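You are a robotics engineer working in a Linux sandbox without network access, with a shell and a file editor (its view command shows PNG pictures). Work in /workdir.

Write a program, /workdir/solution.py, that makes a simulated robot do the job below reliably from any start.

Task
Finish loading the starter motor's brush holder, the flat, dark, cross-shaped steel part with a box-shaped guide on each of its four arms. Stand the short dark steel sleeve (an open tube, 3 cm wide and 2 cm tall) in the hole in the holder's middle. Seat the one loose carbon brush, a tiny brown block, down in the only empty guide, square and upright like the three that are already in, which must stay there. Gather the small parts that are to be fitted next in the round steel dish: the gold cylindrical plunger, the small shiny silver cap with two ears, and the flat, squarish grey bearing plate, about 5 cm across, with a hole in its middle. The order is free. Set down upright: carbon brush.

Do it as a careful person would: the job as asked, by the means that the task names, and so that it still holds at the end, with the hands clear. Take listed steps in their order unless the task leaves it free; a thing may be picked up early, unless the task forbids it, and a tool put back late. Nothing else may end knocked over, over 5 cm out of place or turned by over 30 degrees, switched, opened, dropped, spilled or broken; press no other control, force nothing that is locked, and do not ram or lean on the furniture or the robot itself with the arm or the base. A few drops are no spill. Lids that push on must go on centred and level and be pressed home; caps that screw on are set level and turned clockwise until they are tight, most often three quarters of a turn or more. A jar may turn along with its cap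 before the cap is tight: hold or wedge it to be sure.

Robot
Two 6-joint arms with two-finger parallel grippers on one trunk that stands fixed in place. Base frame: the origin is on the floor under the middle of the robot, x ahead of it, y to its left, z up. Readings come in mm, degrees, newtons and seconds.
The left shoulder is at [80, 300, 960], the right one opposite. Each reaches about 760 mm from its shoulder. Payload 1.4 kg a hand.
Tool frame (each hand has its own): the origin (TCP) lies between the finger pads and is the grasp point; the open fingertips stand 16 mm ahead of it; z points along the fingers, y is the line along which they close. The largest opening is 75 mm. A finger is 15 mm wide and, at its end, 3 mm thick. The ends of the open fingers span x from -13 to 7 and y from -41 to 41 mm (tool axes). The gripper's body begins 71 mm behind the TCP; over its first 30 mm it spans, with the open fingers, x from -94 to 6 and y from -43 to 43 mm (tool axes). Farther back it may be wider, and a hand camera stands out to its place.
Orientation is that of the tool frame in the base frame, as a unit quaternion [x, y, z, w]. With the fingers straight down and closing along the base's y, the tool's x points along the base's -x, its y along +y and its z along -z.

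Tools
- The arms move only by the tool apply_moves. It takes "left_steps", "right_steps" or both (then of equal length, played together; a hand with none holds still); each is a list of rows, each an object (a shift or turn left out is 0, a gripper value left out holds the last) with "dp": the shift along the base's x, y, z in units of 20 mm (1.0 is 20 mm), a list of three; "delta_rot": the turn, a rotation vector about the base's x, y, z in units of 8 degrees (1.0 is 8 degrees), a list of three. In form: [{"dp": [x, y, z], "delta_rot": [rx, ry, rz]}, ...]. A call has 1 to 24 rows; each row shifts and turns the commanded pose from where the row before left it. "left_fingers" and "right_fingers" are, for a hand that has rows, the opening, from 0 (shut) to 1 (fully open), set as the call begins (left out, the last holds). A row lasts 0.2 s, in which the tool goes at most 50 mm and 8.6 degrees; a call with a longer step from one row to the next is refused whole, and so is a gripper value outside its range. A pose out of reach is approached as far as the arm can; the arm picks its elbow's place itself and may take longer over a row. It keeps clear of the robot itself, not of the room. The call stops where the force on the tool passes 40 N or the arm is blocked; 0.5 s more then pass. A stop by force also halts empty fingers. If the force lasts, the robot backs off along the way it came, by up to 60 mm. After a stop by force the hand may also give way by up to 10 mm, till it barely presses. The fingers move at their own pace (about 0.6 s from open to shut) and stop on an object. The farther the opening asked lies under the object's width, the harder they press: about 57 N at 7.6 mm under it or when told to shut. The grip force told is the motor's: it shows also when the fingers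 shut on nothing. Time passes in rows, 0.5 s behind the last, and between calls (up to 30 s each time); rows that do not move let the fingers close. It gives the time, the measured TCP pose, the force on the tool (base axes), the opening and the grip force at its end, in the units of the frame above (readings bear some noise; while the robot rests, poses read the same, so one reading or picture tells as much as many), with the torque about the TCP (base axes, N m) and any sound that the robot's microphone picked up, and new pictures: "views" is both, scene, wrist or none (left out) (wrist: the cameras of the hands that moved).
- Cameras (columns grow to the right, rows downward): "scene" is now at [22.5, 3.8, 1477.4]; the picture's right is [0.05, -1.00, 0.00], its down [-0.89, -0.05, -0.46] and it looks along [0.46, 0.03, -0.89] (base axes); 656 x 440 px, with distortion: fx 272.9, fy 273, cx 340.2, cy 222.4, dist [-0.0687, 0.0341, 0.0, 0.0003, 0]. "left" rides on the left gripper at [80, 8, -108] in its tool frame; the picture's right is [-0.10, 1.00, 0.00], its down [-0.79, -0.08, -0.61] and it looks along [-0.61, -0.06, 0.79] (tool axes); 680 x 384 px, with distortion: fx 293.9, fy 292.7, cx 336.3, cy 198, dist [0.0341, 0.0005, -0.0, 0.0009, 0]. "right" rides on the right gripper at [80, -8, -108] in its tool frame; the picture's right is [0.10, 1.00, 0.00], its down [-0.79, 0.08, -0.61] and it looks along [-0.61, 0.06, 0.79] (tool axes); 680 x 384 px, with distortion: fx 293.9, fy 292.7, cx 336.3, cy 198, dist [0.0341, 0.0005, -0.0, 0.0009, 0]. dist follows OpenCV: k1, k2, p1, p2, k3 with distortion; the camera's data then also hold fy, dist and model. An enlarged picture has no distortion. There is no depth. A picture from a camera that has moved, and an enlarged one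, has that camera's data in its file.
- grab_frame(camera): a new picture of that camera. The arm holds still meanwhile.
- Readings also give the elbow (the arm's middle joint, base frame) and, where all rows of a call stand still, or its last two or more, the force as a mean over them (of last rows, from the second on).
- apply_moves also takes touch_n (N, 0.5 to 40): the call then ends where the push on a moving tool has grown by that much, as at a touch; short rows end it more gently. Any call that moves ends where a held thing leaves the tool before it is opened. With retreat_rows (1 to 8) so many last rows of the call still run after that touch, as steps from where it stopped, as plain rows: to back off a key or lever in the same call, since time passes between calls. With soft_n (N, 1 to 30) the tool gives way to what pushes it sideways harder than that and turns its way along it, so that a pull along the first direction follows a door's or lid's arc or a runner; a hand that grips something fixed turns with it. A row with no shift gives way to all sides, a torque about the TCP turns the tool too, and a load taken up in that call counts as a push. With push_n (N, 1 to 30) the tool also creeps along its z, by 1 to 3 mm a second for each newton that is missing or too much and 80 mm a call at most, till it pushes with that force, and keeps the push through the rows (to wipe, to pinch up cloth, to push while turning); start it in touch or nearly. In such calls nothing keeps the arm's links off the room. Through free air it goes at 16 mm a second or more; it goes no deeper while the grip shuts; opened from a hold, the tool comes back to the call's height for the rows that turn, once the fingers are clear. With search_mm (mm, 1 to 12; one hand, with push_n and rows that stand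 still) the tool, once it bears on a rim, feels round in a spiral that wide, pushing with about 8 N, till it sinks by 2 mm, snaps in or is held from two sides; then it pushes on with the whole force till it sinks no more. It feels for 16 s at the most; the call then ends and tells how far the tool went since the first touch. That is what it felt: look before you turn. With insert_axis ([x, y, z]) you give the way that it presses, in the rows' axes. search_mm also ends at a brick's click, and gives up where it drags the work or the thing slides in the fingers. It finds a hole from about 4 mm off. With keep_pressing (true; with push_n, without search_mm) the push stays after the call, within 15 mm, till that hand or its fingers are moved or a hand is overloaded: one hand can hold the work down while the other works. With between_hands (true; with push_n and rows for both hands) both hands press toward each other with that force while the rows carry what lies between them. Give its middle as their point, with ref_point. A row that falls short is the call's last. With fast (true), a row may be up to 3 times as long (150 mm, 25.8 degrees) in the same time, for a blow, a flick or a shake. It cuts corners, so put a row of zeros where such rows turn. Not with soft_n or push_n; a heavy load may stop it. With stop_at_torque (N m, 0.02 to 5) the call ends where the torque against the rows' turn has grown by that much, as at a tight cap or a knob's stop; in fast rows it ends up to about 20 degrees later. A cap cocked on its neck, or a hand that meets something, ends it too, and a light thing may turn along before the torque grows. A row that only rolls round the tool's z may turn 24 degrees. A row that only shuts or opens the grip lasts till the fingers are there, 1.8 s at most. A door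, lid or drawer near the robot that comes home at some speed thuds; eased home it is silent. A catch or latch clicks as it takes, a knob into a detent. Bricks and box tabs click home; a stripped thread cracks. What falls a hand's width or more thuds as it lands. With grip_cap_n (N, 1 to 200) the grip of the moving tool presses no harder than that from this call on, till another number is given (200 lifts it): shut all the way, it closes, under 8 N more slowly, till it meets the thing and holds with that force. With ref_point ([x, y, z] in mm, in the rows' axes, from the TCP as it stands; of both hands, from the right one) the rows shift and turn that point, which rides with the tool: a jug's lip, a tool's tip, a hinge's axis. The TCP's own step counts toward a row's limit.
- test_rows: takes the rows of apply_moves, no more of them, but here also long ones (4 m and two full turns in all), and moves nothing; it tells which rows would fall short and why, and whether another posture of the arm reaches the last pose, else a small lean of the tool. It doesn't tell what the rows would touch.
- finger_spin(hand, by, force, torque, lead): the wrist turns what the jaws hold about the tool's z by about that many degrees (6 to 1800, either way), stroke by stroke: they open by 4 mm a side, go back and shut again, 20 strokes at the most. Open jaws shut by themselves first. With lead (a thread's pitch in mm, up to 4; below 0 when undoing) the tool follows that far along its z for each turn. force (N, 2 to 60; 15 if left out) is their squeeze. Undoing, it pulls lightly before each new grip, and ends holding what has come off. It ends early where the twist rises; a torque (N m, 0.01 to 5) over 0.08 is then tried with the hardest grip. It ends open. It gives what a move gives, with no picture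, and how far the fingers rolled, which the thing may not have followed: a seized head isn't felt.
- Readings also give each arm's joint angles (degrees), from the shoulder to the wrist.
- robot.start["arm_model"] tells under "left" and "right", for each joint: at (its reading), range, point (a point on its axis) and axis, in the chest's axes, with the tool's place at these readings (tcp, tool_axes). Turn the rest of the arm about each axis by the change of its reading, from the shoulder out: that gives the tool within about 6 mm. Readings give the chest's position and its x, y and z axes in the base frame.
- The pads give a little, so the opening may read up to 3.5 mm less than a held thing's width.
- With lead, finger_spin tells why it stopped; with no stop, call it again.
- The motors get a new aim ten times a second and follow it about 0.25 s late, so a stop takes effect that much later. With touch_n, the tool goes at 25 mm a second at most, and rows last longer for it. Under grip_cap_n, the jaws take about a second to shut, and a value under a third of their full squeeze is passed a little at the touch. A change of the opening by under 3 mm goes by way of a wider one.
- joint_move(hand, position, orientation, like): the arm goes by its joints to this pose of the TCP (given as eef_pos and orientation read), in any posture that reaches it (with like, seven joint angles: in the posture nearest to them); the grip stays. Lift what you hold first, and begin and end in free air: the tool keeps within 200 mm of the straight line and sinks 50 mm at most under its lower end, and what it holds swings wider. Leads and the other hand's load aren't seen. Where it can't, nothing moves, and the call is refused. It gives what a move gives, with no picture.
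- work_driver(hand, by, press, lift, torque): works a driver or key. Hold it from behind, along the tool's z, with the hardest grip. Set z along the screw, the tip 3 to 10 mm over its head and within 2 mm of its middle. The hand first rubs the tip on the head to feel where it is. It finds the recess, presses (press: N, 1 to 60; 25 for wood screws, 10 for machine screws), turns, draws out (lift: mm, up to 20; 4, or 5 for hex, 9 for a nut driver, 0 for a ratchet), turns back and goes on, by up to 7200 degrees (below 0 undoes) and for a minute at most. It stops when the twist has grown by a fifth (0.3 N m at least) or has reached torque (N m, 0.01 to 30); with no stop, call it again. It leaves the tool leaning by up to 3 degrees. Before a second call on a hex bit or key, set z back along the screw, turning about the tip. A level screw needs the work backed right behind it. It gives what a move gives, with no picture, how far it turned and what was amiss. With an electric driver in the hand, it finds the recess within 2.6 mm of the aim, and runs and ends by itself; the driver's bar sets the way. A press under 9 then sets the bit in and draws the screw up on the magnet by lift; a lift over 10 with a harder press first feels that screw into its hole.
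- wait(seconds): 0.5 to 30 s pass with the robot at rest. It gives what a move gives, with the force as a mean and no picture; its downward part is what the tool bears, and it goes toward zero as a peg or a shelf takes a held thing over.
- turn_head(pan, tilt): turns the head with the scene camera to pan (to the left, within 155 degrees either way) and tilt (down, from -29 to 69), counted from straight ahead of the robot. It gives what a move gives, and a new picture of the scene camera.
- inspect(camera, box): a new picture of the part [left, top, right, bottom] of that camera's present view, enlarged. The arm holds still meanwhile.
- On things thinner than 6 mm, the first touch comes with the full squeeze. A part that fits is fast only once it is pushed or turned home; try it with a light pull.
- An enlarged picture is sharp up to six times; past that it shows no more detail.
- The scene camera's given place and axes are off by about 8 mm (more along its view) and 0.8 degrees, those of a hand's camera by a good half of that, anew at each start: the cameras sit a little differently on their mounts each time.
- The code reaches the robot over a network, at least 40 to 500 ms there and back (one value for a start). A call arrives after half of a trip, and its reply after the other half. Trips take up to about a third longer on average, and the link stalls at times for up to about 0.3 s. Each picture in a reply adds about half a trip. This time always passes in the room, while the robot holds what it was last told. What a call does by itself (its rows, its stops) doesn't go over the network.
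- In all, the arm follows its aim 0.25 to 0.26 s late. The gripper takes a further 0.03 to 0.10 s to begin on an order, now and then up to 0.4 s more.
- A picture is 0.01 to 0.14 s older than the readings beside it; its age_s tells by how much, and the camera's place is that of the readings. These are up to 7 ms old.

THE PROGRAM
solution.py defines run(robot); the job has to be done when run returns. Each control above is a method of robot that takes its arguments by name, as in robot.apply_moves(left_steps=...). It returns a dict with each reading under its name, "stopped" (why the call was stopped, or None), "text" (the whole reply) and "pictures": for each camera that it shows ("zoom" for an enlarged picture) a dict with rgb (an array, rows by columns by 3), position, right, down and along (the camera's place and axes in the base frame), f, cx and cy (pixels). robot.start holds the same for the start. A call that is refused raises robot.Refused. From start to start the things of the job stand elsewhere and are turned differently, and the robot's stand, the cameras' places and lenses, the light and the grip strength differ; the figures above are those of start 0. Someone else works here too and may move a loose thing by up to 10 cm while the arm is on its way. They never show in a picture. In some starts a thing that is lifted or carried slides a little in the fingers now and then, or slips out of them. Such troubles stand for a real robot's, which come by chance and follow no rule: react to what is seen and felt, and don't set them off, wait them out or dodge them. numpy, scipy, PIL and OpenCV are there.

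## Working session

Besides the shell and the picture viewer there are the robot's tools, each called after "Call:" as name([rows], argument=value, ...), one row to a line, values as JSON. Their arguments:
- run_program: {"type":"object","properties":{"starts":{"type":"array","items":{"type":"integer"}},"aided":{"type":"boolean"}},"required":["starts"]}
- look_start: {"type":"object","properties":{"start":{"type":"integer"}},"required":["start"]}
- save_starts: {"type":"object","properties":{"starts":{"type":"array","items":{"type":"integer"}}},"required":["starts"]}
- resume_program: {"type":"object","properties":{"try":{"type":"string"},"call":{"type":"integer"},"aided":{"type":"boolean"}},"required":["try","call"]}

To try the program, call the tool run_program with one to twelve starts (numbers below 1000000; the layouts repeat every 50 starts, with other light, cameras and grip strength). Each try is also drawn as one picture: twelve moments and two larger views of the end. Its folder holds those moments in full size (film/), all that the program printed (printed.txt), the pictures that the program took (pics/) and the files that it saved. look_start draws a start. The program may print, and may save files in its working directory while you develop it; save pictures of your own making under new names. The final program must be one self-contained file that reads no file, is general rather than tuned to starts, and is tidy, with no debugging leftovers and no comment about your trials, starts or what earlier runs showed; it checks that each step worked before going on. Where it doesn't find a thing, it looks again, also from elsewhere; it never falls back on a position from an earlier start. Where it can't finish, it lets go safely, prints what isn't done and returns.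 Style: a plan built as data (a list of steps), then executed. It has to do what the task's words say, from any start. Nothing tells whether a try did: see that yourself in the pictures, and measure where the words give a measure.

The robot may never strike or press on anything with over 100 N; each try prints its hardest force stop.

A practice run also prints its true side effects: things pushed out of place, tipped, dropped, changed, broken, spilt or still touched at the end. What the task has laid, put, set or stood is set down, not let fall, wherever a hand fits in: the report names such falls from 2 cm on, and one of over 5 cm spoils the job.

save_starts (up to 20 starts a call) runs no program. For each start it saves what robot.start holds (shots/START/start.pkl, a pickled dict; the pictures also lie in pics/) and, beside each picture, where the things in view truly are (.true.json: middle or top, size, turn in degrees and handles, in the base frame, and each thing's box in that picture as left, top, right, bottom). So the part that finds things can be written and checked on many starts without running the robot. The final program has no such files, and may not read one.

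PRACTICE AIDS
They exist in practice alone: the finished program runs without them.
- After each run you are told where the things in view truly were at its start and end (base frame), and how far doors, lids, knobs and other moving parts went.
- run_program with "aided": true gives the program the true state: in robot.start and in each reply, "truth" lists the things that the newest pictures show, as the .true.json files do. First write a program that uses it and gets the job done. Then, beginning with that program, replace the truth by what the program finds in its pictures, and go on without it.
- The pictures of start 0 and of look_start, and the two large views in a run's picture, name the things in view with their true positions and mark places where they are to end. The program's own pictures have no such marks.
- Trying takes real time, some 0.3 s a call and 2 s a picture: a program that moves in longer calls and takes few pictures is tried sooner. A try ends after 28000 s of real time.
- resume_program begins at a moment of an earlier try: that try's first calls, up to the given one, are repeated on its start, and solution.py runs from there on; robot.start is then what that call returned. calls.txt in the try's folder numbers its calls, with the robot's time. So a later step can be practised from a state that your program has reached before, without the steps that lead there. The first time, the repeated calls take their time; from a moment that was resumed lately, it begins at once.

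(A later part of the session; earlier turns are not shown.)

Call:
run_program(starts=[4,7,8,9,10,11,12,13,14,15,16,17], aided=true)

```text
start 4: the program ran to its end; ended at 425 s after 181 calls; force stops 0; side effects: none; picture: runs/014_start4/film.png
truly, at the start (base frame, mm): keeper sleeve middle [444.0, -138.0, 809.0], turned -22.0 degrees; bore of the brush holder top [520.0, -100.0, 800.0], turned -90.0 degrees; worn carbon brush middle [529.0, -339.0, 807.0], turned -72.0 degrees; right brush guide top [520.0, -126.0, 803.0], turned -90.0 degrees; solenoid plunger middle [384.0, 17.0, 809.0], turned -125.0 degrees; dish top [570.0, 100.0, 814.0], turned -90.0 degrees; shaft cap middle [518.0, -26.0, 807.0], turned -156.0 degrees; bearing plate middle [446.0, 196.0, 804.0], turned -157.0 degrees; steel parts dish middle [570.0, 100.0, 821.0], turned -90.0 degrees
truly, at the end (base frame, mm): keeper sleeve middle [518.0, -97.0, 815.0], turned -158.0 degrees; bore of the brush holder top [519.0, -99.0, 800.0], turned -92.0 degrees; worn carbon brush middle [518.0, -124.0, 810.0], turned 85.0 degrees; right brush guide top [518.0, -124.0, 803.0], turned -92.0 degrees; solenoid plunger middle [583.0, 131.0, 823.0], turned -21.0 degrees; dish top [570.0, 100.0, 814.0], turned -90.0 degrees; shaft cap middle [589.0, 74.0, 821.0], turned -122.0 degrees; bearing plate middle [542.0, 93.0, 818.0], turned 178.0 degrees; steel parts dish middle [570.0, 100.0, 821.0], turned -90.0 degrees
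truly, parts that move: tester switch turns from -18 (shut) to 18 (open) degrees: -17.9 at the start, -17.9 to -17.9 on the way, -17.9 at the end; centre plate turns from 0 (shut) to 360 (open) degrees: 0 at the start, 0 to 0 on the way, 0 at the end; shift fork turns from 0 (shut) to 22 (open) degrees: -0 at the start, -0 to -0 on the way, -0 at the end; spring coil slides from 0 (shut) to 5 (open) mm: 0 at the start, 0 to 0 on the way, 0 at the end
 39 DONE lay the bearing plate in the dish True
 59 DONE lay the cap in the dish True
 80 DONE lay the plunger in the dish True
137 DONE seat the carbon brush in the empty guide True
168 SETBACK stand the sleeve in the holder's middle stopped in row 6 (right hand): the held thing left the tool; the commanded pose is now the measured one
181 CRASH m.land(self.goal(6), 1 / tries)
    ~~~~~~~~^^^^^^^^^^^^^^^^^^^^^^^^^
  File "solution.py", line 946, in land
    self.go(path + [descent[0] - 0.35 * idle, *descent, descent[-1], descent[-1]], heed)
    ~~~~~~~^^^^^^^^^^^^^^^^^^^^^^^^^^^^^^^^^^^^^^^^^^^^^^^^^^^^^^^^^^^^^^^^^^^^^^^^^^^^^
  File "solution.py", line 920, in go
    raise Setback(stopped)
<run_path>.Setback: stopped in row 6 (right hand): the held thing left the tool; the commanded pose is now the measured one

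During handling of the above exception, another exception occurred:

Traceback (most recent call last):
  File "solution.py", line 1494, in run
    try: _run(robot)
         ~~~~^^^^^^^
  File "solution.py", line 1451, in run
    shop.find(step.kind)
    ~~~~~~~~~^^^^^^^^^^^
  File "solution.py", line 1066, in find
    raise Setback(f"the {kind.name} is not to be seen")
<run_path>.Setback: the sleeve is not to be seen

181 calls 181 pics 82 wall 884 cpu 59

start 7: the program ran to its end; ended at 413 s after 177 calls; force stops 0; side effects: none; picture: runs/014_start7/film.png
truly, at the start (base frame, mm): keeper sleeve middle [408.0, 6.0, 809.0], turned -147.0 degrees; bore of the brush holder top [520.0, -100.0, 800.0], turned -90.0 degrees; worn carbon brush middle [464.0, -185.0, 807.0], turned 163.0 degrees; right brush guide top [520.0, -126.0, 803.0], turned -90.0 degrees; solenoid plunger middle [444.0, 142.0, 809.0], turned 81.0 degrees; dish top [570.0, 100.0, 814.0], turned -90.0 degrees; shaft cap middle [608.0, -92.0, 807.0], turned 77.0 degrees; bearing plate middle [447.0, 255.0, 804.0], turned 32.0 degrees; steel parts dish middle [570.0, 100.0, 821.0], turned -90.0 degrees; carbon brush middle [495.0, -100.0, 810.0], turned -90.0 degrees; brush holder middle [520.0, -100.0, 806.0], turned -90.0 degrees; carbon brush middle [546.0, -100.0, 810.0], turned -90.0 degrees; carbon brush middle [520.0, -74.0, 810.0], turned -90.0 degrees; scrap of emery cloth middle [712.0, -165.0, 806.0], its own corners [[696.0, -122.0, 805.0], [692.0, -207.0, 807.0], [729.0, -208.0, 806.0], [732.0, -124.0, 807.0]], 94% lying open; starter armature middle [791.0, -60.0, 834.0], turned -131.0 degrees
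truly, at the end (base frame, mm): keeper sleeve middle [520.0, -101.0, 809.0], turned 63.0 degrees; bore of the brush holder top [520.0, -100.0, 800.0], turned -90.0 degrees; worn carbon brush middle [520.0, -126.0, 810.0], turned -90.0 degrees; right brush guide top [520.0, -126.0, 803.0], turned -90.0 degrees; solenoid plunger middle [581.0, 129.0, 823.0], turned 178.0 degrees; dish top [570.0, 100.0, 814.0], turned -90.0 degrees; shaft cap middle [595.0, 83.0, 821.0], turned 110.0 degrees; bearing plate middle [543.0, 91.0, 818.0], turned -2.0 degrees; steel parts dish middle [570.0, 100.0, 821.0], turned -90.0 degrees
truly, parts that move: tester switch turns from -18 (shut) to 18 (open) degrees: -17.9 at the start, -17.9 to -17.9 on the way, -17.9 at the end; spring coil slides from 0 (shut) to 5 (open) mm: 0 at the start, 0 to 0 on the way, 0 at the end; centre plate turns from 0 (shut) to 360 (open) degrees: 0 at the start, 0 to 0 on the way, 0 at the end; shift fork turns from 0 (shut) to 22 (open) degrees: -0 at the start, -0 to -0 on the way, -0 at the end
 40 DONE lay the bearing plate in the dish True
 70 DONE lay the cap in the dish False
 92 DONE lay the plunger in the dish True
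143 DONE seat the carbon brush in the empty guide True
175 DONE stand the sleeve in the holder's middle True
177 calls 177 pics 72 wall 902 cpu 57

start 8: the program ran to its end; ended at 721 s after 294 calls; force stops 0; side effects: none; picture: runs/014_start8/film.png
truly, at the start (base frame, mm): keeper sleeve middle [512.0, 149.0, 809.0], turned -175.0 degrees; bore of the brush holder top [570.0, -100.0, 800.0], turned -90.0 degrees; worn carbon brush middle [501.0, -315.0, 807.0], turned 3.0 degrees; right brush guide top [570.0, -126.0, 803.0], turned -90.0 degrees; solenoid plunger middle [452.0, 247.0, 809.0], turned -149.0 degrees; dish top [620.0, 100.0, 814.0], turned -90.0 degrees; shaft cap middle [668.0, -73.0, 807.0], turned 21.0 degrees; bearing plate middle [492.0, 330.0, 804.0], turned -84.0 degrees; steel parts dish middle [620.0, 100.0, 821.0], turned -90.0 degrees; carbon brush middle [545.0, -100.0, 810.0], turned -90.0 degrees; brush holder middle [570.0, -100.0, 806.0], turned -90.0 degrees; carbon brush middle [596.0, -100.0, 810.0], turned -90.0 degrees; carbon brush middle [570.0, -74.0, 810.0], turned -90.0 degrees; scrap of emery cloth middle [762.0, -165.0, 806.0], its own corners [[746.0, -122.0, 805.0], [742.0, -207.0, 807.0], [779.0, -208.0, 806.0], [782.0, -124.0, 807.0]], 94% lying open
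truly, at the end (base frame, mm): keeper sleeve middle [571.0, -98.0, 809.0], turned 49.0 degrees; bore of the brush holder top [572.0, -98.0, 800.0], turned -90.0 degrees; worn carbon brush middle [572.0, -124.0, 810.0], turned 90.0 degrees; right brush guide top [572.0, -124.0, 803.0], turned -90.0 degrees; solenoid plunger middle [632.0, 130.0, 824.0], turned 160.0 degrees; dish top [620.0, 100.0, 814.0], turned -90.0 degrees; shaft cap middle [640.0, 75.0, 821.0], turned 51.0 degrees; bearing plate middle [593.0, 92.0, 818.0], turned 20.0 degrees; steel parts dish middle [620.0, 100.0, 821.0], turned -90.0 degrees
truly, parts that move: tester switch turns from -18 (shut) to 18 (open) degrees: -17.9 at the start, -17.9 to -17.9 on the way, -17.9 at the end; centre plate turns from 0 (shut) to 360 (open) degrees: 0 at the start, 0 to 0 on the way, 0 at the end; shift fork turns from 0 (shut) to 22 (open) degrees: -0 at the start, -0 to -0 on the way, -0 at the end; spring coil slides from 0 (shut) to 5 (open) mm: 0 at the start, 0 to 0 on the way, 0 at the end
 40 DONE lay the bearing plate in the dish True
 94 DONE lay the cap in the dish True
114 DONE lay the plunger in the dish True
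165 DONE seat the carbon brush in the empty guide True
192 SETBACK stand the sleeve in the holder's middle the sleeve is not where it seemed to be
281 SETBACK stand the sleeve in the holder's middle the sleeve doesn't go in
294 CRASH Traceback (most recent call last):
  File "solution.py", line 1441, in run
    carry.bring()
    ~~~~~~~~~~~^^
  File "solution.py", line 1373, in bring
    raise Setback(f"the {kind.name} doesn't go in")
<run_path>.Setback: the sleeve doesn't go in

During handling of the above exception, another exception occurred:

Traceback (most recent call last):
  File "solution.py", line 1494, in run
    try: _run(robot)
         ~~~~^^^^^^^
  File "solution.py", line 1451, in run
    shop.find(step.kind)
    ~~~~~~~~~^^^^^^^^^^^
  File "solution.py", line 1066, in find
    raise Setback(f"the {kind.name} is not to be seen")
<run_path>.Setback: the sleeve is not to be seen

294 calls 294 pics 124 wall 1276 cpu 78

start 9: the program ran to its end; ended at 472 s after 201 calls; force stops 0; side effects: none; picture: runs/014_start9/film.png
truly, at the start (base frame, mm): keeper sleeve middle [533.0, -67.0, 809.0], turned -50.0 degrees; bore of the brush holder top [520.0, -150.0, 800.0], turned -90.0 degrees; worn carbon brush middle [471.0, -374.0, 807.0], turned 65.0 degrees; right brush guide top [520.0, -176.0, 803.0], turned -90.0 degrees; solenoid plunger middle [375.0, 42.0, 809.0], turned 9.0 degrees; dish top [570.0, 50.0, 814.0], turned -90.0 degrees; shaft cap middle [593.0, -144.0, 807.0], turned 110.0 degrees; bearing plate middle [574.0, 166.0, 804.0], turned 180.0 degrees; steel parts dish middle [570.0, 50.0, 821.0], turned -90.0 degrees; carbon brush middle [495.0, -150.0, 810.0], turned -90.0 degrees; brush holder middle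 [520.0, -150.0, 806.0], turned -90.0 degrees; carbon brush middle [520.0, -125.0, 810.0], turned -90.0 degrees; carbon brush middle [546.0, -150.0, 810.0], turned -90.0 degrees
truly, at the end (base frame, mm): keeper sleeve middle [519.0, -151.0, 809.0], turned 176.0 degrees; bore of the brush holder top [519.0, -150.0, 800.0], turned -90.0 degrees; worn carbon brush middle [519.0, -177.0, 810.0], turned 90.0 degrees; right brush guide top [519.0, -176.0, 803.0], turned -90.0 degrees; solenoid plunger middle [586.0, 79.0, 824.0], turned -26.0 degrees; dish top [570.0, 50.0, 814.0], turned -90.0 degrees; shaft cap middle [590.0, 27.0, 821.0], turned 145.0 degrees; bearing plate middle [539.0, 45.0, 818.0], turned -85.0 degrees; steel parts dish middle [570.0, 50.0, 821.0], turned -90.0 degrees
truly, parts that move: tester switch turns from -18 (shut) to 18 (open) degrees: -17.9 at the start, -17.9 to -17.9 on the way, -17.9 at the end; spring coil slides from 0 (shut) to 5 (open) mm: 0 at the start, 0 to 0 on the way, 0 at the end; centre plate turns from 0 (shut) to 360 (open) degrees: 0 at the start, 0 to 0 on the way, 0 at the end; shift fork turns from 0 (shut) to 22 (open) degrees: -0 at the start, -0 to -0 on the way, -0 at the end
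 42 DONE lay the bearing plate in the dish True
 72 DONE lay the cap in the dish False
 94 DONE lay the plunger in the dish True
128 DONE seat the carbon brush in the empty guide True
188 SETBACK stand the sleeve in the holder's middle the sleeve doesn't go in
201 CRASH Traceback (most recent call last):
  File "solution.py", line 1441, in run
    carry.bring()
    ~~~~~~~~~~~^^
  File "solution.py", line 1373, in bring
    raise Setback(f"the {kind.name} doesn't go in")
<run_path>.Setback: the sleeve doesn't go in

During handling of the above exception, another exception occurred:

Traceback (most recent call last):
  File "solution.py", line 1494, in run
    try: _run(robot)
         ~~~~^^^^^^^
  File "solution.py", line 1451, in run
    shop.find(step.kind)
    ~~~~~~~~~^^^^^^^^^^^
  File "solution.py", line 1066, in find
    raise Setback(f"the {kind.name} is not to be seen")
<run_path>.Setback: the sleeve is not to be seen

201 calls 201 pics 92 wall 1032 cpu 61

start 10: the program ran to its end; ended at 411 s after 174 calls; force stops 0; side effects: none; picture: runs/014_start10/film.png
truly, at the start (base frame, mm): keeper sleeve middle [318.0, 42.0, 809.0], turned -45.0 degrees; bore of the brush holder top [470.0, -150.0, 800.0], turned -90.0 degrees; worn carbon brush middle [516.0, -255.0, 807.0], turned 67.0 degrees; right brush guide top [470.0, -176.0, 803.0], turned -90.0 degrees; solenoid plunger middle [344.0, 124.0, 809.0], turned -67.0 degrees; dish top [504.0, 83.0, 814.0], turned 13.0 degrees; shaft cap middle [471.0, -58.0, 807.0], turned -178.0 degrees; bearing plate middle [463.0, 216.0, 804.0], turned -54.0 degrees; steel parts dish middle [504.0, 83.0, 821.0], turned 13.0 degrees; carbon brush middle [445.0, -150.0, 810.0],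 turned -90.0 degrees; carbon brush middle [470.0, -124.0, 810.0], turned -90.0 degrees; brush holder middle [470.0, -150.0, 806.0], turned -90.0 degrees; carbon brush middle [496.0, -150.0, 810.0], turned -90.0 degrees
truly, at the end (base frame, mm): keeper sleeve middle [470.0, -150.0, 810.0], turned 135.0 degrees; bore of the brush holder top [470.0, -150.0, 800.0], turned -90.0 degrees; worn carbon brush middle [470.0, -176.0, 810.0], turned 90.0 degrees; right brush guide top [470.0, -176.0, 803.0], turned -90.0 degrees; solenoid plunger middle [519.0, 112.0, 823.0], turned -27.0 degrees; dish top [504.0, 83.0, 814.0], turned 13.0 degrees; shaft cap middle [520.0, 56.0, 821.0], turned 123.0 degrees; bearing plate middle [475.0, 80.0, 818.0], turned -86.0 degrees; steel parts dish middle [504.0, 83.0, 821.0], turned 13.0 degrees; carbon brush middle [444.0, -150.0, 810.0], turned -90.0 degrees; brush holder middle [470.0, -150.0, 806.0], turned -90.0 degrees; carbon brush middle [496.0, -150.0, 810.0], turned -90.0 degrees; tester switch middle [668.0, 482.0, 824.0], turned to -17.9 degrees (shut -18.0, open 18.0); carbon brush middle [470.0, -124.0, 810.0], turned -90.0 degrees
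truly, parts that move: tester switch turns from -18 (shut) to 18 (open) degrees: -17.9 at the start, -17.9 to -17.9 on the way, -17.9 at the end; centre plate turns from 0 (shut) to 360 (open) degrees: 0 at the start, 0 to 0 on the way, 0 at the end; shift fork turns from 0 (shut) to 22 (open) degrees: -0 at the start, -0 to -0 on the way, -0 at the end; spring coil slides from 0 (shut) to 5 (open) mm: 0 at the start, 0 to 0 on the way, 0 at the end
 40 DONE lay the bearing plate in the dish True
 78 DONE lay the cap in the dish True
 98 DONE lay the plunger in the dish True
132 DONE seat the carbon brush in the empty guide True
172 DONE stand the sleeve in the holder's middle True
174 calls 174 pics 74 wall 887 cpu 58

start 11: the program ran to its end; ended at 455 s after 203 calls; force stops 0; side effects: none; picture: runs/014_start11/film.png
truly, at the start (base frame, mm): keeper sleeve middle [370.0, -100.0, 809.0], turned -53.0 degrees; bore of the brush holder top [470.0, -150.0, 800.0], turned -90.0 degrees; worn carbon brush middle [480.0, -231.0, 807.0], turned -100.0 degrees; right brush guide top [470.0, -176.0, 803.0], turned -90.0 degrees; solenoid plunger middle [347.0, 115.0, 809.0], turned 3.0 degrees; dish top [539.0, 151.0, 814.0], turned 78.0 degrees; shaft cap middle [501.0, -60.0, 807.0], turned -43.0 degrees; bearing plate middle [379.0, 245.0, 804.0], turned -45.0 degrees; steel parts dish middle [539.0, 151.0, 821.0], turned 78.0 degrees; carbon brush middle [470.0, -124.0, 810.0], turned -90.0 degrees; carbon brush middle [445.0, -150.0, 810.0], turned -90.0 degrees; brush holder middle [470.0, -150.0, 806.0], turned -90.0 degrees; carbon brush middle [496.0, -150.0, 810.0], turned -90.0 degrees
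truly, at the end (base frame, mm): keeper sleeve middle [485.0, -149.0, 815.0], turned 152.0 degrees; bore of the brush holder top [483.0, -149.0, 800.0], turned -92.0 degrees; worn carbon brush middle [482.0, -174.0, 810.0], turned -92.0 degrees; right brush guide top [483.0, -175.0, 803.0], turned -92.0 degrees; solenoid plunger middle [549.0, 181.0, 823.0], turned -17.0 degrees; dish top [539.0, 151.0, 814.0], turned 78.0 degrees; shaft cap middle [561.0, 127.0, 821.0], turned -87.0 degrees; bearing plate middle [512.0, 141.0, 818.0], turned -76.0 degrees; steel parts dish middle [539.0, 151.0, 821.0], turned 78.0 degrees; carbon brush middle [458.0, -149.0, 810.0], turned -92.0 degrees; brush holder middle [483.0, -149.0, 806.0], turned -92.0 degrees
truly, parts that move: tester switch turns from -18 (shut) to 18 (open) degrees: -17.9 at the start, -17.9 to -17.9 on the way, -17.9 at the end; centre plate turns from 0 (shut) to 360 (open) degrees: 0 at the start, 0 to 0 on the way, 0 at the end; drive pinion slides from 0 (shut) to 15 (open) mm: -0 at the start, -0 to -0 on the way, -0 at the end; shift fork turns from 0 (shut) to 22 (open) degrees: -0 at the start, -0 to -0 on the way, -0 at the end; spring coil slides from 0 (shut) to 5 (open) mm: 0 at the start, 0 to 0 on the way, 0 at the end
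 39 DONE lay the bearing plate in the dish True
 60 DONE lay the cap in the dish True
 80 DONE lay the plunger in the dish True
134 DONE seat the carbon brush in the empty guide True
190 SETBACK stand the sleeve in the holder's middle the sleeve doesn't go in
203 CRASH Traceback (most recent call last):
  File "solution.py", line 1441, in run
    carry.bring()
    ~~~~~~~~~~~^^
  File "solution.py", line 1373, in bring
    raise Setback(f"the {kind.name} doesn't go in")
<run_path>.Setback: the sleeve doesn't go in

During handling of the above exception, another exception occurred:

Traceback (most recent call last):
  File "solution.py", line 1494, in run
    try: _run(robot)
         ~~~~^^^^^^^
  File "solution.py", line 1451, in run
    shop.find(step.kind)
    ~~~~~~~~~^^^^^^^^^^^
  File "solution.py", line 1066, in find
    raise Setback(f"the {kind.name} is not to be seen")
<run_path>.Setback: the sleeve is not to be seen

203 calls 203 pics 98 wall 1064 cpu 63

start 12: the program ran to its end; ended at 725 s after 379 calls; force stops 0; side effects: none; picture: runs/014_start12/film.png
truly, at the start (base frame, mm): keeper sleeve middle [344.0, 3.0, 809.0], turned -36.0 degrees; bore of the brush holder top [470.0, -100.0, 800.0], turned -90.0 degrees; worn carbon brush middle [392.0, -146.0, 807.0], turned -156.0 degrees; right brush guide top [470.0, -126.0, 803.0], turned -90.0 degrees; solenoid plunger middle [344.0, 191.0, 809.0], turned 50.0 degrees; dish top [507.0, 243.0, 814.0], turned -170.0 degrees; shaft cap middle [584.0, -92.0, 807.0], turned 85.0 degrees; bearing plate middle [374.0, 328.0, 804.0], turned 163.0 degrees; steel parts dish middle [507.0, 243.0, 821.0], turned -170.0 degrees; carbon brush middle [445.0, -100.0, 810.0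], turned -90.0 degrees; brush holder middle [470.0, -100.0, 806.0], turned -90.0 degrees; carbon brush middle [496.0, -100.0, 810.0], turned -90.0 degrees; carbon brush middle [470.0, -74.0, 810.0], turned -90.0 degrees; scrap of emery cloth middle [662.0, -165.0, 806.0], its own corners [[646.0, -122.0, 805.0], [642.0, -207.0, 807.0], [679.0, -208.0, 806.0], [682.0, -124.0, 807.0]], 94% lying open; starter armature middle [741.0, -60.0, 834.0], turned -131.0 degrees; green screwdriver middle [755.0, -306.0, 814.0], turned -156.0 degrees
truly, at the end (base frame, mm): keeper sleeve middle [468.0, -99.0, 815.0], turned -46.0 degrees; bore of the brush holder top [468.0, -99.0, 800.0], turned -90.0 degrees; worn carbon brush middle [468.0, -124.0, 810.0], turned -90.0 degrees; right brush guide top [469.0, -125.0, 803.0], turned -90.0 degrees; solenoid plunger middle [513.0, 274.0, 823.0], turned -8.0 degrees; dish top [507.0, 243.0, 814.0], turned -170.0 degrees; shaft cap middle [530.0, 230.0, 821.0], turned 35.0 degrees; bearing plate middle [480.0, 229.0, 818.0], turned -128.0 degrees; steel parts dish middle [507.0, 243.0, 821.0], turned -170.0 degrees
truly, parts that move: tester switch turns from -18 (shut) to 18 (open) degrees: -17.9 at the start, -17.9 to -17.9 on the way, -17.9 at the end; centre plate turns from 0 (shut) to 360 (open) degrees: 0 at the start, 0 to 0 on the way, 0 at the end; spring coil slides from 0 (shut) to 5 (open) mm: 0 at the start, 0 to 0 on the way, 0 at the end; shift fork turns from 0 (shut) to 22 (open) degrees: -0 at the start, -0 to -0 on the way, -0 at the end; drive pinion slides from 0 (shut) to 15 (open) mm: -0 at the start, -0 to -0 on the way, -0 at the end
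 40 DONE lay the bearing plate in the dish True
 65 DONE lay the cap in the dish True
 87 DONE lay the plunger in the dish True
126 DONE seat the carbon brush in the empty guide True
187 SETBACK stand the sleeve in the holder's middle the sleeve doesn't go in
286 SETBACK stand the sleeve in the holder's middle the sleeve is not where it seemed to be
367 SETBACK stand the sleeve in the holder's middle the sleeve is not where it seemed to be
379 calls 379 pics 209 wall 1326 cpu 88

start 13: the program ran to its end; ended at 454 s after 209 calls; force stops 0; side effects: none; picture: runs/014_start13/film.png
truly, at the start (base frame, mm): keeper sleeve middle [406.0, 139.0, 809.0], turned 169.0 degrees; bore of the brush holder top [520.0, -50.0, 800.0], turned -90.0 degrees; worn carbon brush middle [583.0, -150.0, 807.0], turned 79.0 degrees; right brush guide top [520.0, -76.0, 803.0], turned -90.0 degrees; solenoid plunger middle [402.0, 225.0, 809.0], turned -122.0 degrees; dish top [570.0, 150.0, 814.0], turned -90.0 degrees; shaft cap middle [572.0, 25.0, 807.0], turned 110.0 degrees; bearing plate middle [408.0, 361.0, 804.0], turned 173.0 degrees; steel parts dish middle [570.0, 150.0, 821.0], turned -90.0 degrees; carbon brush middle [495.0, -50.0, 810.0], turned -90.0 degrees; brush holder middle [520.0, -50.0, 806.0], turned -90.0 degrees; carbon brush middle [546.0, -50.0, 810.0], turned -90.0 degrees; carbon brush middle [520.0, -24.0, 810.0], turned -90.0 degrees; scrap of emery cloth middle [712.0, -115.0, 806.0], its own corners [[696.0, -72.0, 805.0], [692.0, -157.0, 807.0], [729.0, -158.0, 806.0], [732.0, -74.0, 807.0]], 94% lying open
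truly, at the end (base frame, mm): keeper sleeve middle [406.0, 139.0, 809.0], turned 169.0 degrees; bore of the brush holder top [520.0, -50.0, 800.0], turned -90.0 degrees; worn carbon brush middle [520.0, -77.0, 810.0], turned 89.0 degrees; right brush guide top [520.0, -76.0, 803.0], turned -90.0 degrees; solenoid plunger middle [579.0, 180.0, 824.0], turned 164.0 degrees; dish top [570.0, 150.0, 814.0], turned -90.0 degrees; shaft cap middle [595.0, 127.0, 821.0], turned 97.0 degrees; bearing plate middle [503.0, 261.0, 804.0], turned 176.0 degrees; steel parts dish middle [570.0, 150.0, 821.0], turned -90.0 degrees
truly, parts that move: tester switch turns from -18 (shut) to 18 (open) degrees: -17.9 at the start, -17.9 to -17.9 on the way, -17.9 at the end; centre plate turns from 0 (shut) to 360 (open) degrees: 0 at the start, 0 to 0 on the way, 0 at the end; shift fork turns from 0 (shut) to 22 (open) degrees: -0 at the start, -0 to -0 on the way, -0 at the end; spring coil slides from 0 (shut) to 5 (open) mm: 0 at the start, 0 to 0 on the way, 0 at the end
 40 SETBACK lay the bearing plate in the dish stopped in row 6 (left hand): the held thing left the tool; the commanded pose is now the measured one
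 57 SETBACK lay the bearing plate in the dish stopped in row 2 (left hand): the held thing left the tool; the commanded pose is now the measured one
 74 SETBACK lay the bearing plate in the dish stopped in row 14 (left hand): the held thing left the tool; the commanded pose is now the measured one
106 DONE lay the cap in the dish True
126 DONE lay the plunger in the dish True
196 SETBACK seat the carbon brush in the empty guide the carbon brush doesn't go in
209 CRASH Traceback (most recent call last):
  File "solution.py", line 1441, in run
    carry.bring()
    ~~~~~~~~~~~^^
  File "solution.py", line 1373, in bring
    raise Setback(f"the {kind.name} doesn't go in")
<run_path>.Setback: the carbon brush doesn't go in

During handling of the above exception, another exception occurred:

Traceback (most recent call last):
  File "solution.py", line 1494, in run
    try: _run(robot)
         ~~~~^^^^^^^
  File "solution.py", line 1451, in run
    shop.find(step.kind)
    ~~~~~~~~~^^^^^^^^^^^
  File "solution.py", line 1066, in find
    raise Setback(f"the {kind.name} is not to be seen")
<run_path>.Setback: the carbon brush is not to be seen

209 calls 209 pics 93 wall 982 cpu 75

start 14: the program ran to its end; ended at 477 s after 223 calls; force stops 0; side effects: carbon brush tipped; picture: runs/014_start14/film.png
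truly, at the start (base frame, mm): keeper sleeve middle [380.0, -38.0, 809.0], turned 7.0 degrees; bore of the brush holder top [470.0, -150.0, 800.0], turned -90.0 degrees; worn carbon brush middle [492.0, -278.0, 807.0], turned 51.0 degrees; right brush guide top [470.0, -176.0, 803.0], turned -90.0 degrees; solenoid plunger middle [391.0, 44.0, 809.0], turned 51.0 degrees; dish top [520.0, 50.0, 814.0], turned -90.0 degrees; shaft cap middle [553.0, -239.0, 807.0], turned -128.0 degrees; bearing plate middle [434.0, 275.0, 804.0], turned -88.0 degrees; steel parts dish middle [520.0, 50.0, 821.0], turned -90.0 degrees; carbon brush middle [445.0, -150.0, 810.0], turned -90.0 degrees; brush holder middle [470.0, -150.0, 806.0], turned -90.0 degrees; carbon brush middle [470.0, -124.0, 810.0], turned -90.0 degrees; carbon brush middle [496.0, -150.0, 810.0], turned -90.0 degrees; scrap of emery cloth middle [662.0, -215.0, 806.0], its own corners [[646.0, -172.0, 805.0], [642.0, -257.0, 807.0], [679.0, -258.0, 806.0], [682.0, -174.0, 807.0]], 94% lying open
truly, at the end (base frame, mm): keeper sleeve middle [474.0, -150.0, 815.0], turned -137.0 degrees; bore of the brush holder top [471.0, -150.0, 800.0], turned -90.0 degrees; worn carbon brush middle [468.0, -176.0, 812.0], turned -91.0 degrees; right brush guide top [471.0, -176.0, 803.0], turned -90.0 degrees; solenoid plunger middle [534.0, 81.0, 823.0], turned 151.0 degrees; dish top [520.0, 50.0, 814.0], turned -90.0 degrees; shaft cap middle [547.0, 28.0, 821.0], turned -114.0 degrees; bearing plate middle [491.0, 50.0, 818.0], turned -89.0 degrees; steel parts dish middle [520.0, 50.0, 821.0], turned -90.0 degrees; carbon brush middle [446.0, -150.0, 810.0], turned -90.0 degrees; brush holder middle [471.0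, -150.0, 806.0], turned -90.0 degrees; tester switch middle [668.0, 482.0, 824.0], turned to -17.9 degrees (shut -18.0, open 18.0); carbon brush middle [497.0, -150.0, 810.0], turned -90.0 degrees
truly, parts that move: tester switch turns from -18 (shut) to 18 (open) degrees: -17.9 at the start, -17.9 to -17.9 on the way, -17.9 at the end; spring coil slides from 0 (shut) to 5 (open) mm: 0 at the start, 0 to 0 on the way, 0 at the end; centre plate turns from 0 (shut) to 360 (open) degrees: 0 at the start, 0 to 0 on the way, 0 at the end; shift fork turns from 0 (shut) to 22 (open) degrees: -0 at the start, -0 to -0 on the way, -0 at the end; drive pinion slides from 0 (shut) to 15 (open) mm: -0 at the start, -0 to -0 on the way, -0 at the end
 32 SETBACK lay the bearing plate in the dish stopped in row 13 (left hand): the held thing left the tool; the commanded pose is now the measured one
 58 DONE lay the bearing plate in the dish True
 88 DONE lay the cap in the dish False
112 DONE lay the plunger in the dish True
153 DONE seat the carbon brush in the empty guide False
210 SETBACK stand the sleeve in the holder's middle the sleeve doesn't go in
223 CRASH Traceback (most recent call last):
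  File "solution.py", line 1441, in run
    carry.bring()
    ~~~~~~~~~~~^^
  File "solution.py", line 1373, in bring
    raise Setback(f"the {kind.name} doesn't go in")
<run_path>.Setback: the sleeve doesn't go in

During handling of the above exception, another exception occurred:

Traceback (most recent call last):
  File "solution.py", line 1494, in run
    try: _run(robot)
         ~~~~^^^^^^^
  File "solution.py", line 1451, in run
    shop.find(step.kind)
    ~~~~~~~~~^^^^^^^^^^^
  File "solution.py", line 1066, in find
    raise Setback(f"the {kind.name} is not to be seen")
<run_path>.Setback: the sleeve is not to be seen

223 calls 223 pics 103 wall 1058 cpu 65

start 15: the program ran to its end; ended at 205 s after 81 calls; force stops 0; side effects: none; picture: runs/014_start15/film.png
truly, at the start (base frame, mm): keeper sleeve middle [485.0, -16.0, 809.0], turned -178.0 degrees; bore of the brush holder top [470.0, -100.0, 800.0], turned -90.0 degrees; worn carbon brush middle [546.0, -242.0, 807.0], turned 121.0 degrees; right brush guide top [470.0, -126.0, 803.0], turned -90.0 degrees; solenoid plunger middle [351.0, 133.0, 809.0], turned 50.0 degrees; dish top [497.0, 116.0, 814.0], turned 173.0 degrees; shaft cap middle [543.0, -83.0, 807.0], turned 141.0 degrees; bearing plate middle [376.0, 287.0, 804.0], turned 159.0 degrees; steel parts dish middle [497.0, 116.0, 821.0], turned 173.0 degrees; carbon brush middle [445.0, -100.0, 810.0], turned -90.0 degrees; carbon brush middle [470.0, -74.0, 810.0], turned -90.0 degrees; brush holder middle [470.0, -100.0, 806.0], turned -90.0 degrees; carbon brush middle [496.0, -100.0, 810.0], turned -90.0 degrees
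truly, at the end (base frame, mm): keeper sleeve middle [485.0, -16.0, 809.0], turned -178.0 degrees; bore of the brush holder top [470.0, -100.0, 800.0], turned -90.0 degrees; worn carbon brush middle [546.0, -242.0, 807.0], turned 121.0 degrees; right brush guide top [470.0, -126.0, 803.0], turned -90.0 degrees; solenoid plunger middle [351.0, 133.0, 809.0], turned 50.0 degrees; dish top [497.0, 116.0, 814.0], turned 173.0 degrees; shaft cap middle [508.0, 84.0, 822.0], turned -162.0 degrees; bearing plate middle [466.0, 110.0, 818.0], turned 177.0 degrees; steel parts dish middle [497.0, 116.0, 821.0], turned 173.0 degrees; tester switch middle [668.0, 532.0, 824.0], turned to -17.9 degrees (shut -18.0, open 18.0)
truly, parts that move: tester switch turns from -18 (shut) to 18 (open) degrees: -17.9 at the start, -17.9 to -17.9 on the way, -17.9 at the end; spring coil slides from 0 (shut) to 5 (open) mm: 0 at the start, 0 to 0 on the way, 0 at the end
 40 DONE lay the bearing plate in the dish True
 68 SETBACK lay the cap in the dish the dish is not where it was
 81 CRASH Traceback (most recent call last):
  File "solution.py", line 1441, in run
    carry.bring()
    ~~~~~~~~~~~^^
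  File "solution.py", line 1349, in bring
    self.look_at_seat(14)
    ~~~~~~~~~~~~~~~~~^^^^
  File "solution.py", line 1340, in look_at_seat
    raise Setback(f"the {base.name} is not where it was")
<run_path>.Setback: the dish is not where it was

During handling of the above exception, another exception occurred:

Traceback (most recent call last):
  File "solution.py", line 1494, in run
    try: _run(robot)
         ~~~~^^^^^^^
  File "solution.py", line 1451, in run
    shop.find(step.kind)
    ~~~~~~~~~^^^^^^^^^^^
  File "solution.py", line 1066, in find
    raise Setback(f"the {kind.name} is not to be seen")
<run_path>.Setback: the cap is not to be seen

 81 calls 81 pics 40 wall 531 cpu 47

start 16: the program ran to its end; ended at 166 s after 63 calls; force stops 0; side effects: none; picture: runs/014_start16/film.png
truly, at the start (base frame, mm): keeper sleeve middle [411.0, 5.0, 809.0], turned -106.0 degrees; bore of the brush holder top [470.0, -150.0, 800.0], turned -90.0 degrees; worn carbon brush middle [542.0, -195.0, 807.0], turned -121.0 degrees; right brush guide top [470.0, -176.0, 803.0], turned -90.0 degrees; solenoid plunger middle [342.0, 217.0, 809.0], turned 142.0 degrees; dish top [520.0, 50.0, 814.0], turned -90.0 degrees; shaft cap middle [590.0, -94.0, 807.0], turned 75.0 degrees; bearing plate middle [439.0, 192.0, 804.0], turned -79.0 degrees; steel parts dish middle [520.0, 50.0, 821.0], turned -90.0 degrees; carbon brush middle [445.0, -150.0, 810.0], turned -90.0 degrees; brush holder middle [470.0, -150.0, 806.0], turned -90.0 degrees; carbon brush middle [496.0, -150.0, 810.0], turned -90.0 degrees; carbon brush middle [470.0, -124.0, 810.0], turned -90.0 degrees; scrap of emery cloth middle [662.0, -215.0, 806.0], its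 own corners [[646.0, -172.0, 805.0], [642.0, -257.0, 807.0], [679.0, -258.0, 806.0], [682.0, -174.0, 807.0]], 94% lying open; starter armature middle [741.0, -110.0, 834.0], turned -131.0 degrees; spotted rag middle [754.0, 140.0, 807.0], its own corners [[652.0, 250.0, 801.0], [653.0, 43.0, 801.0], [852.0, 52.0, 801.0], [861.0, 228.0, 801.0]], 74% lying open
truly, at the end (base frame, mm): keeper sleeve middle [411.0, 5.0, 809.0], turned -106.0 degrees; bore of the brush holder top [470.0, -150.0, 800.0], turned -90.0 degrees; worn carbon brush middle [542.0, -195.0, 807.0], turned -121.0 degrees; right brush guide top [470.0, -176.0, 803.0], turned -90.0 degrees; solenoid plunger middle [342.0, 217.0, 809.0], turned 142.0 degrees; dish top [520.0, 50.0, 814.0], turned -90.0 degrees; shaft cap middle [590.0, -94.0, 807.0], turned 75.0 degrees; bearing plate middle [489.0, 42.0, 818.0], turned -68.0 degrees; steel parts dish middle [520.0, 50.0, 821.0], turned -90.0 degrees; carbon brush middle [445.0, -150.0, 810.0], turned -90.0 degrees
truly, parts that move: tester switch turns from -18 (shut) to 18 (open) degrees: -17.9 at the start, -17.9 to -17.9 on the way, -17.9 at the end; centre plate turns from 0 (shut) to 360 (open) degrees: 0 at the start, 0 to 0 on the way, 0 at the end
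 30 SETBACK lay the bearing plate in the dish the bearing plate is not properly between the fingers
 50 SETBACK lay the bearing plate in the dish stopped in row 16 (left hand): the held thing left the tool; the commanded pose is now the measured one
 63 CRASH  bring
    arm.land(self.goal(14))
    ~~~~~~~~^^^^^^^^^^^^^^^
  File "solution.py", line 946, in land
    self.go(path + [descent[0] - 0.35 * idle, *descent, descent[-1], descent[-1]], heed)
    ~~~~~~~^^^^^^^^^^^^^^^^^^^^^^^^^^^^^^^^^^^^^^^^^^^^^^^^^^^^^^^^^^^^^^^^^^^^^^^^^^^^^
  File "solution.py", line 920, in go
    raise Setback(stopped)
<run_path>.Setback: stopped in row 16 (left hand): the held thing left the tool; the commanded pose is now the measured one

During handling of the above exception, another exception occurred:

Traceback (most recent call last):
  File "solution.py", line 1494, in run
    try: _run(robot)
         ~~~~^^^^^^^
  File "solution.py", line 1451, in run
    shop.find(step.kind)
    ~~~~~~~~~^^^^^^^^^^^
  File "solution.py", line 1066, in find
    raise Setback(f"the {kind.name} is not to be seen")
<run_path>.Setback: the bearing plate is not to be seen

 63 calls 63 pics 31 wall 436 cpu 47

start 17: the program ran to its end; ended at 811 s after 318 calls; force stops 0; side effects: dish was pushed out of place; picture: runs/014_start17/film.png
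truly, at the start (base frame, mm): keeper sleeve middle [434.0, 23.0, 809.0], turned 22.0 degrees; bore of the brush holder top [570.0, -50.0, 800.0], turned -90.0 degrees; worn carbon brush middle [450.0, -49.0, 807.0], turned 150.0 degrees; right brush guide top [570.0, -76.0, 803.0], turned -90.0 degrees; solenoid plunger middle [451.0, 189.0, 809.0], turned -82.0 degrees; dish top [602.0, 172.0, 814.0], turned -171.0 degrees; shaft cap middle [666.0, -19.0, 807.0], turned 21.0 degrees; bearing plate middle [488.0, 313.0, 804.0], turned 41.0 degrees; steel parts dish middle [602.0, 172.0, 821.0], turned -171.0 degrees; carbon brush middle [545.0, -50.0, 810.0], turned -90.0 degrees; brush holder middle [570.0, -50.0, 806.0], turned -90.0 degrees; carbon brush middle [596.0, -50.0, 810.0], turned -90.0 degrees; carbon brush middle [570.0, -24.0, 810.0], turned -90.0 degrees; scrap of emery cloth middle [762.0, -115.0, 806.0], its own corners [[746.0, -72.0, 805.0], [742.0, -157.0, 807.0], [779.0, -158.0, 806.0], [782.0, -74.0, 807.0]], 94% lying open
truly, at the end (base frame, mm): keeper sleeve middle [576.0, -47.0, 815.0], turned 19.0 degrees; bore of the brush holder top [576.0, -47.0, 800.0], turned -89.0 degrees; worn carbon brush middle [576.0, -72.0, 810.0], turned -89.0 degrees; right brush guide top [576.0, -72.0, 803.0], turned -89.0 degrees; solenoid plunger middle [652.0, 220.0, 823.0], turned -11.0 degrees; dish top [643.0, 189.0, 814.0], turned -130.0 degrees; shaft cap middle [669.0, 165.0, 821.0], turned 93.0 degrees; bearing plate middle [522.0, 173.0, 802.0], turned -178.0 degrees; steel parts dish middle [643.0, 189.0, 821.0], turned -130.0 degrees
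truly, parts that move: tester switch turns from -18 (shut) to 18 (open) degrees: -17.9 at the start, -17.9 to -17.9 on the way, -17.9 at the end; spring coil slides from 0 (shut) to 5 (open) mm: 0 at the start, 0 to 0 on the way, 0 at the end; centre plate turns from 0 (shut) to 360 (open) degrees: 0 at the start, 0 to 0 on the way, 0 at the end; drive pinion slides from 0 (shut) to 15 (open) mm: -0 at the start, -0 to -0 on the way, -0 at the end; shift fork turns from 0 (shut) to 22 (open) degrees: -0 at the start, -0 to -0 on the way, -0 at the end
 36 SETBACK lay the bearing plate in the dish stopped in row 15 (left hand): the held thing left the tool; the commanded pose is now the measured one
 89 SETBACK lay the bearing plate in the dish the bearing plate is not where it seemed to be
133 SETBACK lay the bearing plate in the dish the bearing plate is not where it seemed to be
187 DONE lay the cap in the dish False
207 DONE lay the plunger in the dish True
243 DONE seat the carbon brush in the empty guide True
305 SETBACK stand the sleeve in the holder's middle the sleeve doesn't go in
318 CRASH Traceback (most recent call last):
  File "solution.py", line 1441, in run
    carry.bring()
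    ~~~~~~~~~~~^^
  File "solution.py", line 1373, in bring
    raise Setback(f"the {kind.name} doesn't go in")
<run_path>.Setback: the sleeve doesn't go in

During handling of the above exception, another exception occurred:

Traceback (most recent call last):
  File "solution.py", line 1494, in run
    try: _run(robot)
         ~~~~^^^^^^^
  File "solution.py", line 1451, in run
    shop.find(step.kind)
    ~~~~~~~~~^^^^^^^^^^^
  File "solution.py", line 1066, in find
    raise Setback(f"the {kind.name} is not to be seen")
<run_path>.Setback: the sleeve is not to be seen

318 calls 318 pics 138 wall 1355 cpu 92
```

```bash
cd /workdir
for s in 13 14 16 17; do echo "== $s"; grep -v follow runs/014_start$s/notes.txt | grep -v "spot\|fingertips\|head" | head -22 | cut -c1-190; done
```

```text
== 13
 11 route bearing plate 0.49 left lean 20 closing 82 dish [-24.00 -16.00  13.00]
 17   bearings l [ 8.33 -5.12 13.99 -0.65  1.39  0.66] [ 151.00  204.00    5.00]
 23   bearings l [-0.90  1.00 -2.99  1.58  1.19 -0.06] [  30.00  101.00   15.00]
 27   bearings l [-1.49 -1.00 -4.41 -0.04 -0.08 -0.13] [  80.00  118.00   11.00]
 28   sight bearing plate 0.06 543 [14.25 -5.26  0.02  0.03  0.00 -1.09] | true-est [25.51 27.48 -0.02 -0.25]
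 30 route bearing plate 0.38 left lean 20 closing 80 dish [-24.00 -16.00  13.00]
 34   bearings l [ 0.24  0.58 -1.18 -0.07 -0.17 -0.03] [ 129.00  165.00    3.00]
 35   sight bearing plate 0.74 543 [-0.33  0.17  0.43 -0.01  0.01  0.16] | true-est [-10.24   6.58  -0.43   0.35]
 35 route bearing plate 0.35 left lean 20 closing 81 dish [-24.00 -16.00  13.00]
 37   take miss [ 0.03  0.62  0.88  0.36 -0.10  0.33]
 39   width 42.4 43
 40 STOPPED stopped in row 6 (left hand): the held thing left the tool; the commanded pose is now the measured one
 40 SETBACK lay the bearing plate in the dish stopped in row 6 (left hand): the held thing left the tool; the commanded pose is now the measured one
 45 route bearing plate 0.38 left lean 20 closing 80 dish [-24.00 -16.00  13.00]
 49   bearings l [ 0.06  0.40 -0.49 -0.03 -0.04  0.06] [ 139.00  173.00    1.00]
 50   sight bearing plate 0.72 543 [-0.36  0.24  0.35 -0.03 -0.00  0.18] | true-est [-9.77  5.66 -0.35  0.41]
 50 route bearing plate 0.35 left lean 20 closing 81 dish [-24.00 -16.00  13.00]
 52   take miss [-0.17  0.05  0.39 -0.06  0.01  0.05]
 54   width 42.5 43
 56   load bearing plate 0.61 520 [ 0.51  0.19  0.16 -0.07  0.97  0.04] 43.0 | true-est [-10.49   5.24 -22.47  -0.62]
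 57 STOPPED stopped in row 2 (left hand): the held thing left the tool; the commanded pose is now the measured one
 57 SETBACK lay the bearing plate in the dish stopped in row 2 (left hand): the held thing left the tool; the commanded pose is now the measured one
== 14
 12 route bearing plate 0.37 left lean 20 closing 91 dish [-24.00 -16.00  13.00]
 18   bearings l [-6.68  0.96  2.02 -2.30 -1.20  1.68] [ 151.00  201.00    3.00]
 20   bearings l [-0.93  1.76 -0.67  0.41  0.01 -0.01] [  71.00  116.00    2.00]
 24   bearings l [-0.20 -0.88  1.34  0.13  0.03  0.06] [ 185.00  248.00    4.00]
 25   sight bearing plate 0.65 541 [ 0.10  0.33 -0.14 -0.01 -0.08 -0.02] | true-est [ 9.08 -0.47  0.15  0.89]
 25 route bearing plate 0.38 left lean 20 closing 91 dish [-24.00 -16.00  13.00]
 27   take miss [-1.64 -0.58  0.30  0.15 -0.07 -0.05]
 29   width 48.8 48.9
 31   load bearing plate 0.54 510 [-1.16  0.26  0.11 -0.04 -0.14  0.05] 48.8 | true-est [ 8.35 -0.11 -0.48 -0.00]
 32 STOPPED stopped in row 13 (left hand): the held thing left the tool; the commanded pose is now the measured one
 32 SETBACK lay the bearing plate in the dish stopped in row 13 (left hand): the held thing left the tool; the commanded pose is now the measured one
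 38 route bearing plate 0.41 left lean 20 closing 95 dish [-24.00 -16.00  13.00]
 42   bearings l [-0.24 -0.06 -0.30  0.08  0.05 -0.04] [ 132.00  197.00    0.00]
 43   sight bearing plate 0.63 543 [-0.08  0.19  0.24 -0.01 -0.11  0.28] | true-est [ 9.06 -0.16 -0.23  0.03]
 43 route bearing plate 0.38 left lean 20 closing 95 dish [-24.00 -16.00  13.00]
 45   take miss [ 0.89 -0.13  0.53 -0.03 -0.03 -0.11]
 47   width 48.5 48.9
 49   load bearing plate 0.55 515 [-0.86  0.32  0.23 -0.02 -0.24 -0.03] 48.5 | true-est [ 9.34  0.20 -1.26  0.90]
 52   bearings l [-0.23  0.08 -2.46  0.25  0.11  0.07] [ 110.00  157.00    3.00]
 53   sight dish 0.5 612 [ 0.62 -0.05  0.36 -0.10  0.02  0.04] | true-est [ 11.00   1.49  -0.36 -60.77]
 54   load bearing plate 0.54 515 [ 0.04 -0.00 -0.06 -0.03  0.13 -0.04] 48.5 | true-est [11.03  0.46 -1.94  0.43]
 55   put miss [-0.09  0.16  3.08 -0.27 -0.18  0.34]
== 16
 12 route bearing plate 0.4 left lean 20 closing 101 dish [-24.00 -16.00  13.00]
 18   bearings l [ 3.05  1.34  3.57 -0.84  5.03  2.18] [ 162.00  240.00    8.00]
 20   bearings l [-3.58  5.13 -1.36  1.08  0.74 -0.01] [  73.00  125.00   11.00]
 24   bearings l [ 0.37 -0.29  1.06  0.18  0.11  0.03] [ 195.00  263.00    3.00]
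 25   sight bearing plate 0.55 541 [-0.21  0.18  0.38 -0.00 -0.11  0.07] | true-est [ 0.18 -2.86 -0.38  0.18]
 25 route bearing plate 0.33 left lean 20 closing 101 dish [-24.00 -16.00  13.00]
 27   take miss [-0.69  1.21  2.08  0.09 -0.11 -0.12]
 28   take miss [ 0.00 -0.03  0.15  0.00 -0.25 -0.13]
 30   width 45.0 48.9
 30 SETBACK lay the bearing plate in the dish the bearing plate is not properly between the fingers
 36 route bearing plate 0.42 left lean 10 closing 102 dish [-24.00 -16.00  13.00]
 40   bearings l [ 0.25  0.33 -0.10  0.01  0.06  0.11] [ 123.00  155.00    1.00]
 41   sight bearing plate 0.6 542 [-0.09  0.23  0.09  0.02 -0.08  0.02] | true-est [-0.60 -2.72 -0.08  0.86]
 41 route bearing plate 0.39 left lean 10 closing 102 dish [-24.00 -16.00  13.00]
 43   take miss [-1.81  0.94  0.24  0.03 -0.06  0.28]
 44   take miss [-0.10  1.16  0.04 -0.07 -0.30  0.15]
 46   width 49.3 48.9
 48   load bearing plate 0.38 519 [-0.54  0.16  0.02  0.04  0.24 -0.12] 49.3 | true-est [-1.57 -3.31 -1.12  2.63]
 50 STOPPED stopped in row 16 (left hand): the held thing left the tool; the commanded pose is now the measured one
 50 SETBACK lay the bearing plate in the dish stopped in row 16 (left hand): the held thing left the tool; the commanded pose is now the measured one
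 63 CRASH  bring
    arm.land(self.goal(14))
== 17
 12 route bearing plate 0.69 left lean 20 closing 131 dish [-24.00 -16.00  13.00]
 18   bearings l [-5.96 -3.55  1.34  0.22 -0.14  4.81] [ 151.00  197.00    2.00]
 20   bearings l [ 0.43  0.99 -0.89  0.02  0.18  0.02] [  99.00  174.00    2.00]
 24   bearings l [ 0.43  0.19  1.12 -0.27 -0.11 -0.01] [  91.00  141.00    2.00]
 25   sight bearing plate 0.64 555 [ 0.62  0.68 -0.55  0.09 -0.07  0.17] | true-est [ 7.34  3.96  0.56 -0.55]
 25 route bearing plate 0.67 left lean 20 closing 132 dish [-24.00 -16.00  13.00]
 27   take miss [-2.39  4.62  1.58  0.57  0.38  0.30]
 28   take miss [-2.29  4.32  2.08  0.49  0.24  0.28]
 29   take miss [-2.39  3.62  2.97  0.66  0.18  0.18]
 30   take miss [-2.59  3.72  2.08  0.67  0.06  0.28]
 32   width 42.3 43
 34   load bearing plate 0.53 523 [-1.18  0.04  0.74  0.02  0.12 -0.02] 42.3 | true-est [ 7.58  3.53 -0.47  0.09]
 36 STOPPED stopped in row 15 (left hand): the held thing left the tool; the commanded pose is now the measured one
 36 SETBACK lay the bearing plate in the dish stopped in row 15 (left hand): the held thing left the tool; the commanded pose is now the measured one
 49 route bearing plate 1.89 left lean 30 closing 95 dish [-24.00 -16.00  13.00]
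 53   bearings l [-0.55 -0.65  0.33  0.32 -0.00 -0.03] [ 131.00  212.00    6.00]
 54   sight bearing plate 0.22 555 [ 0.54 -0.05  0.08 -0.00  0.00  1.06] | true-est [  5.22   3.93  -5.09 176.34]
 57 route bearing plate 1.84 left lean 30 closing 95 dish [-24.00 -16.00  13.00]
 61   bearings l [-0.20 -0.51 -0.15  0.08  0.09 -0.02] [ 140.00  215.00    2.00]
 62   sight bearing plate 0.22 554 [ 2.61 -0.00 -0.03  0.02  0.01  1.27] | true-est [  5.36   4.04  -4.97 176.17]
 65 route bearing plate 1.81 left lean 30 closing 94 dish [-24.00 -16.00  13.00]
 69   bearings l [ 0.23  0.01 -0.00  0.04  0.01  0.02] [ 133.00  202.00    0.00]
```

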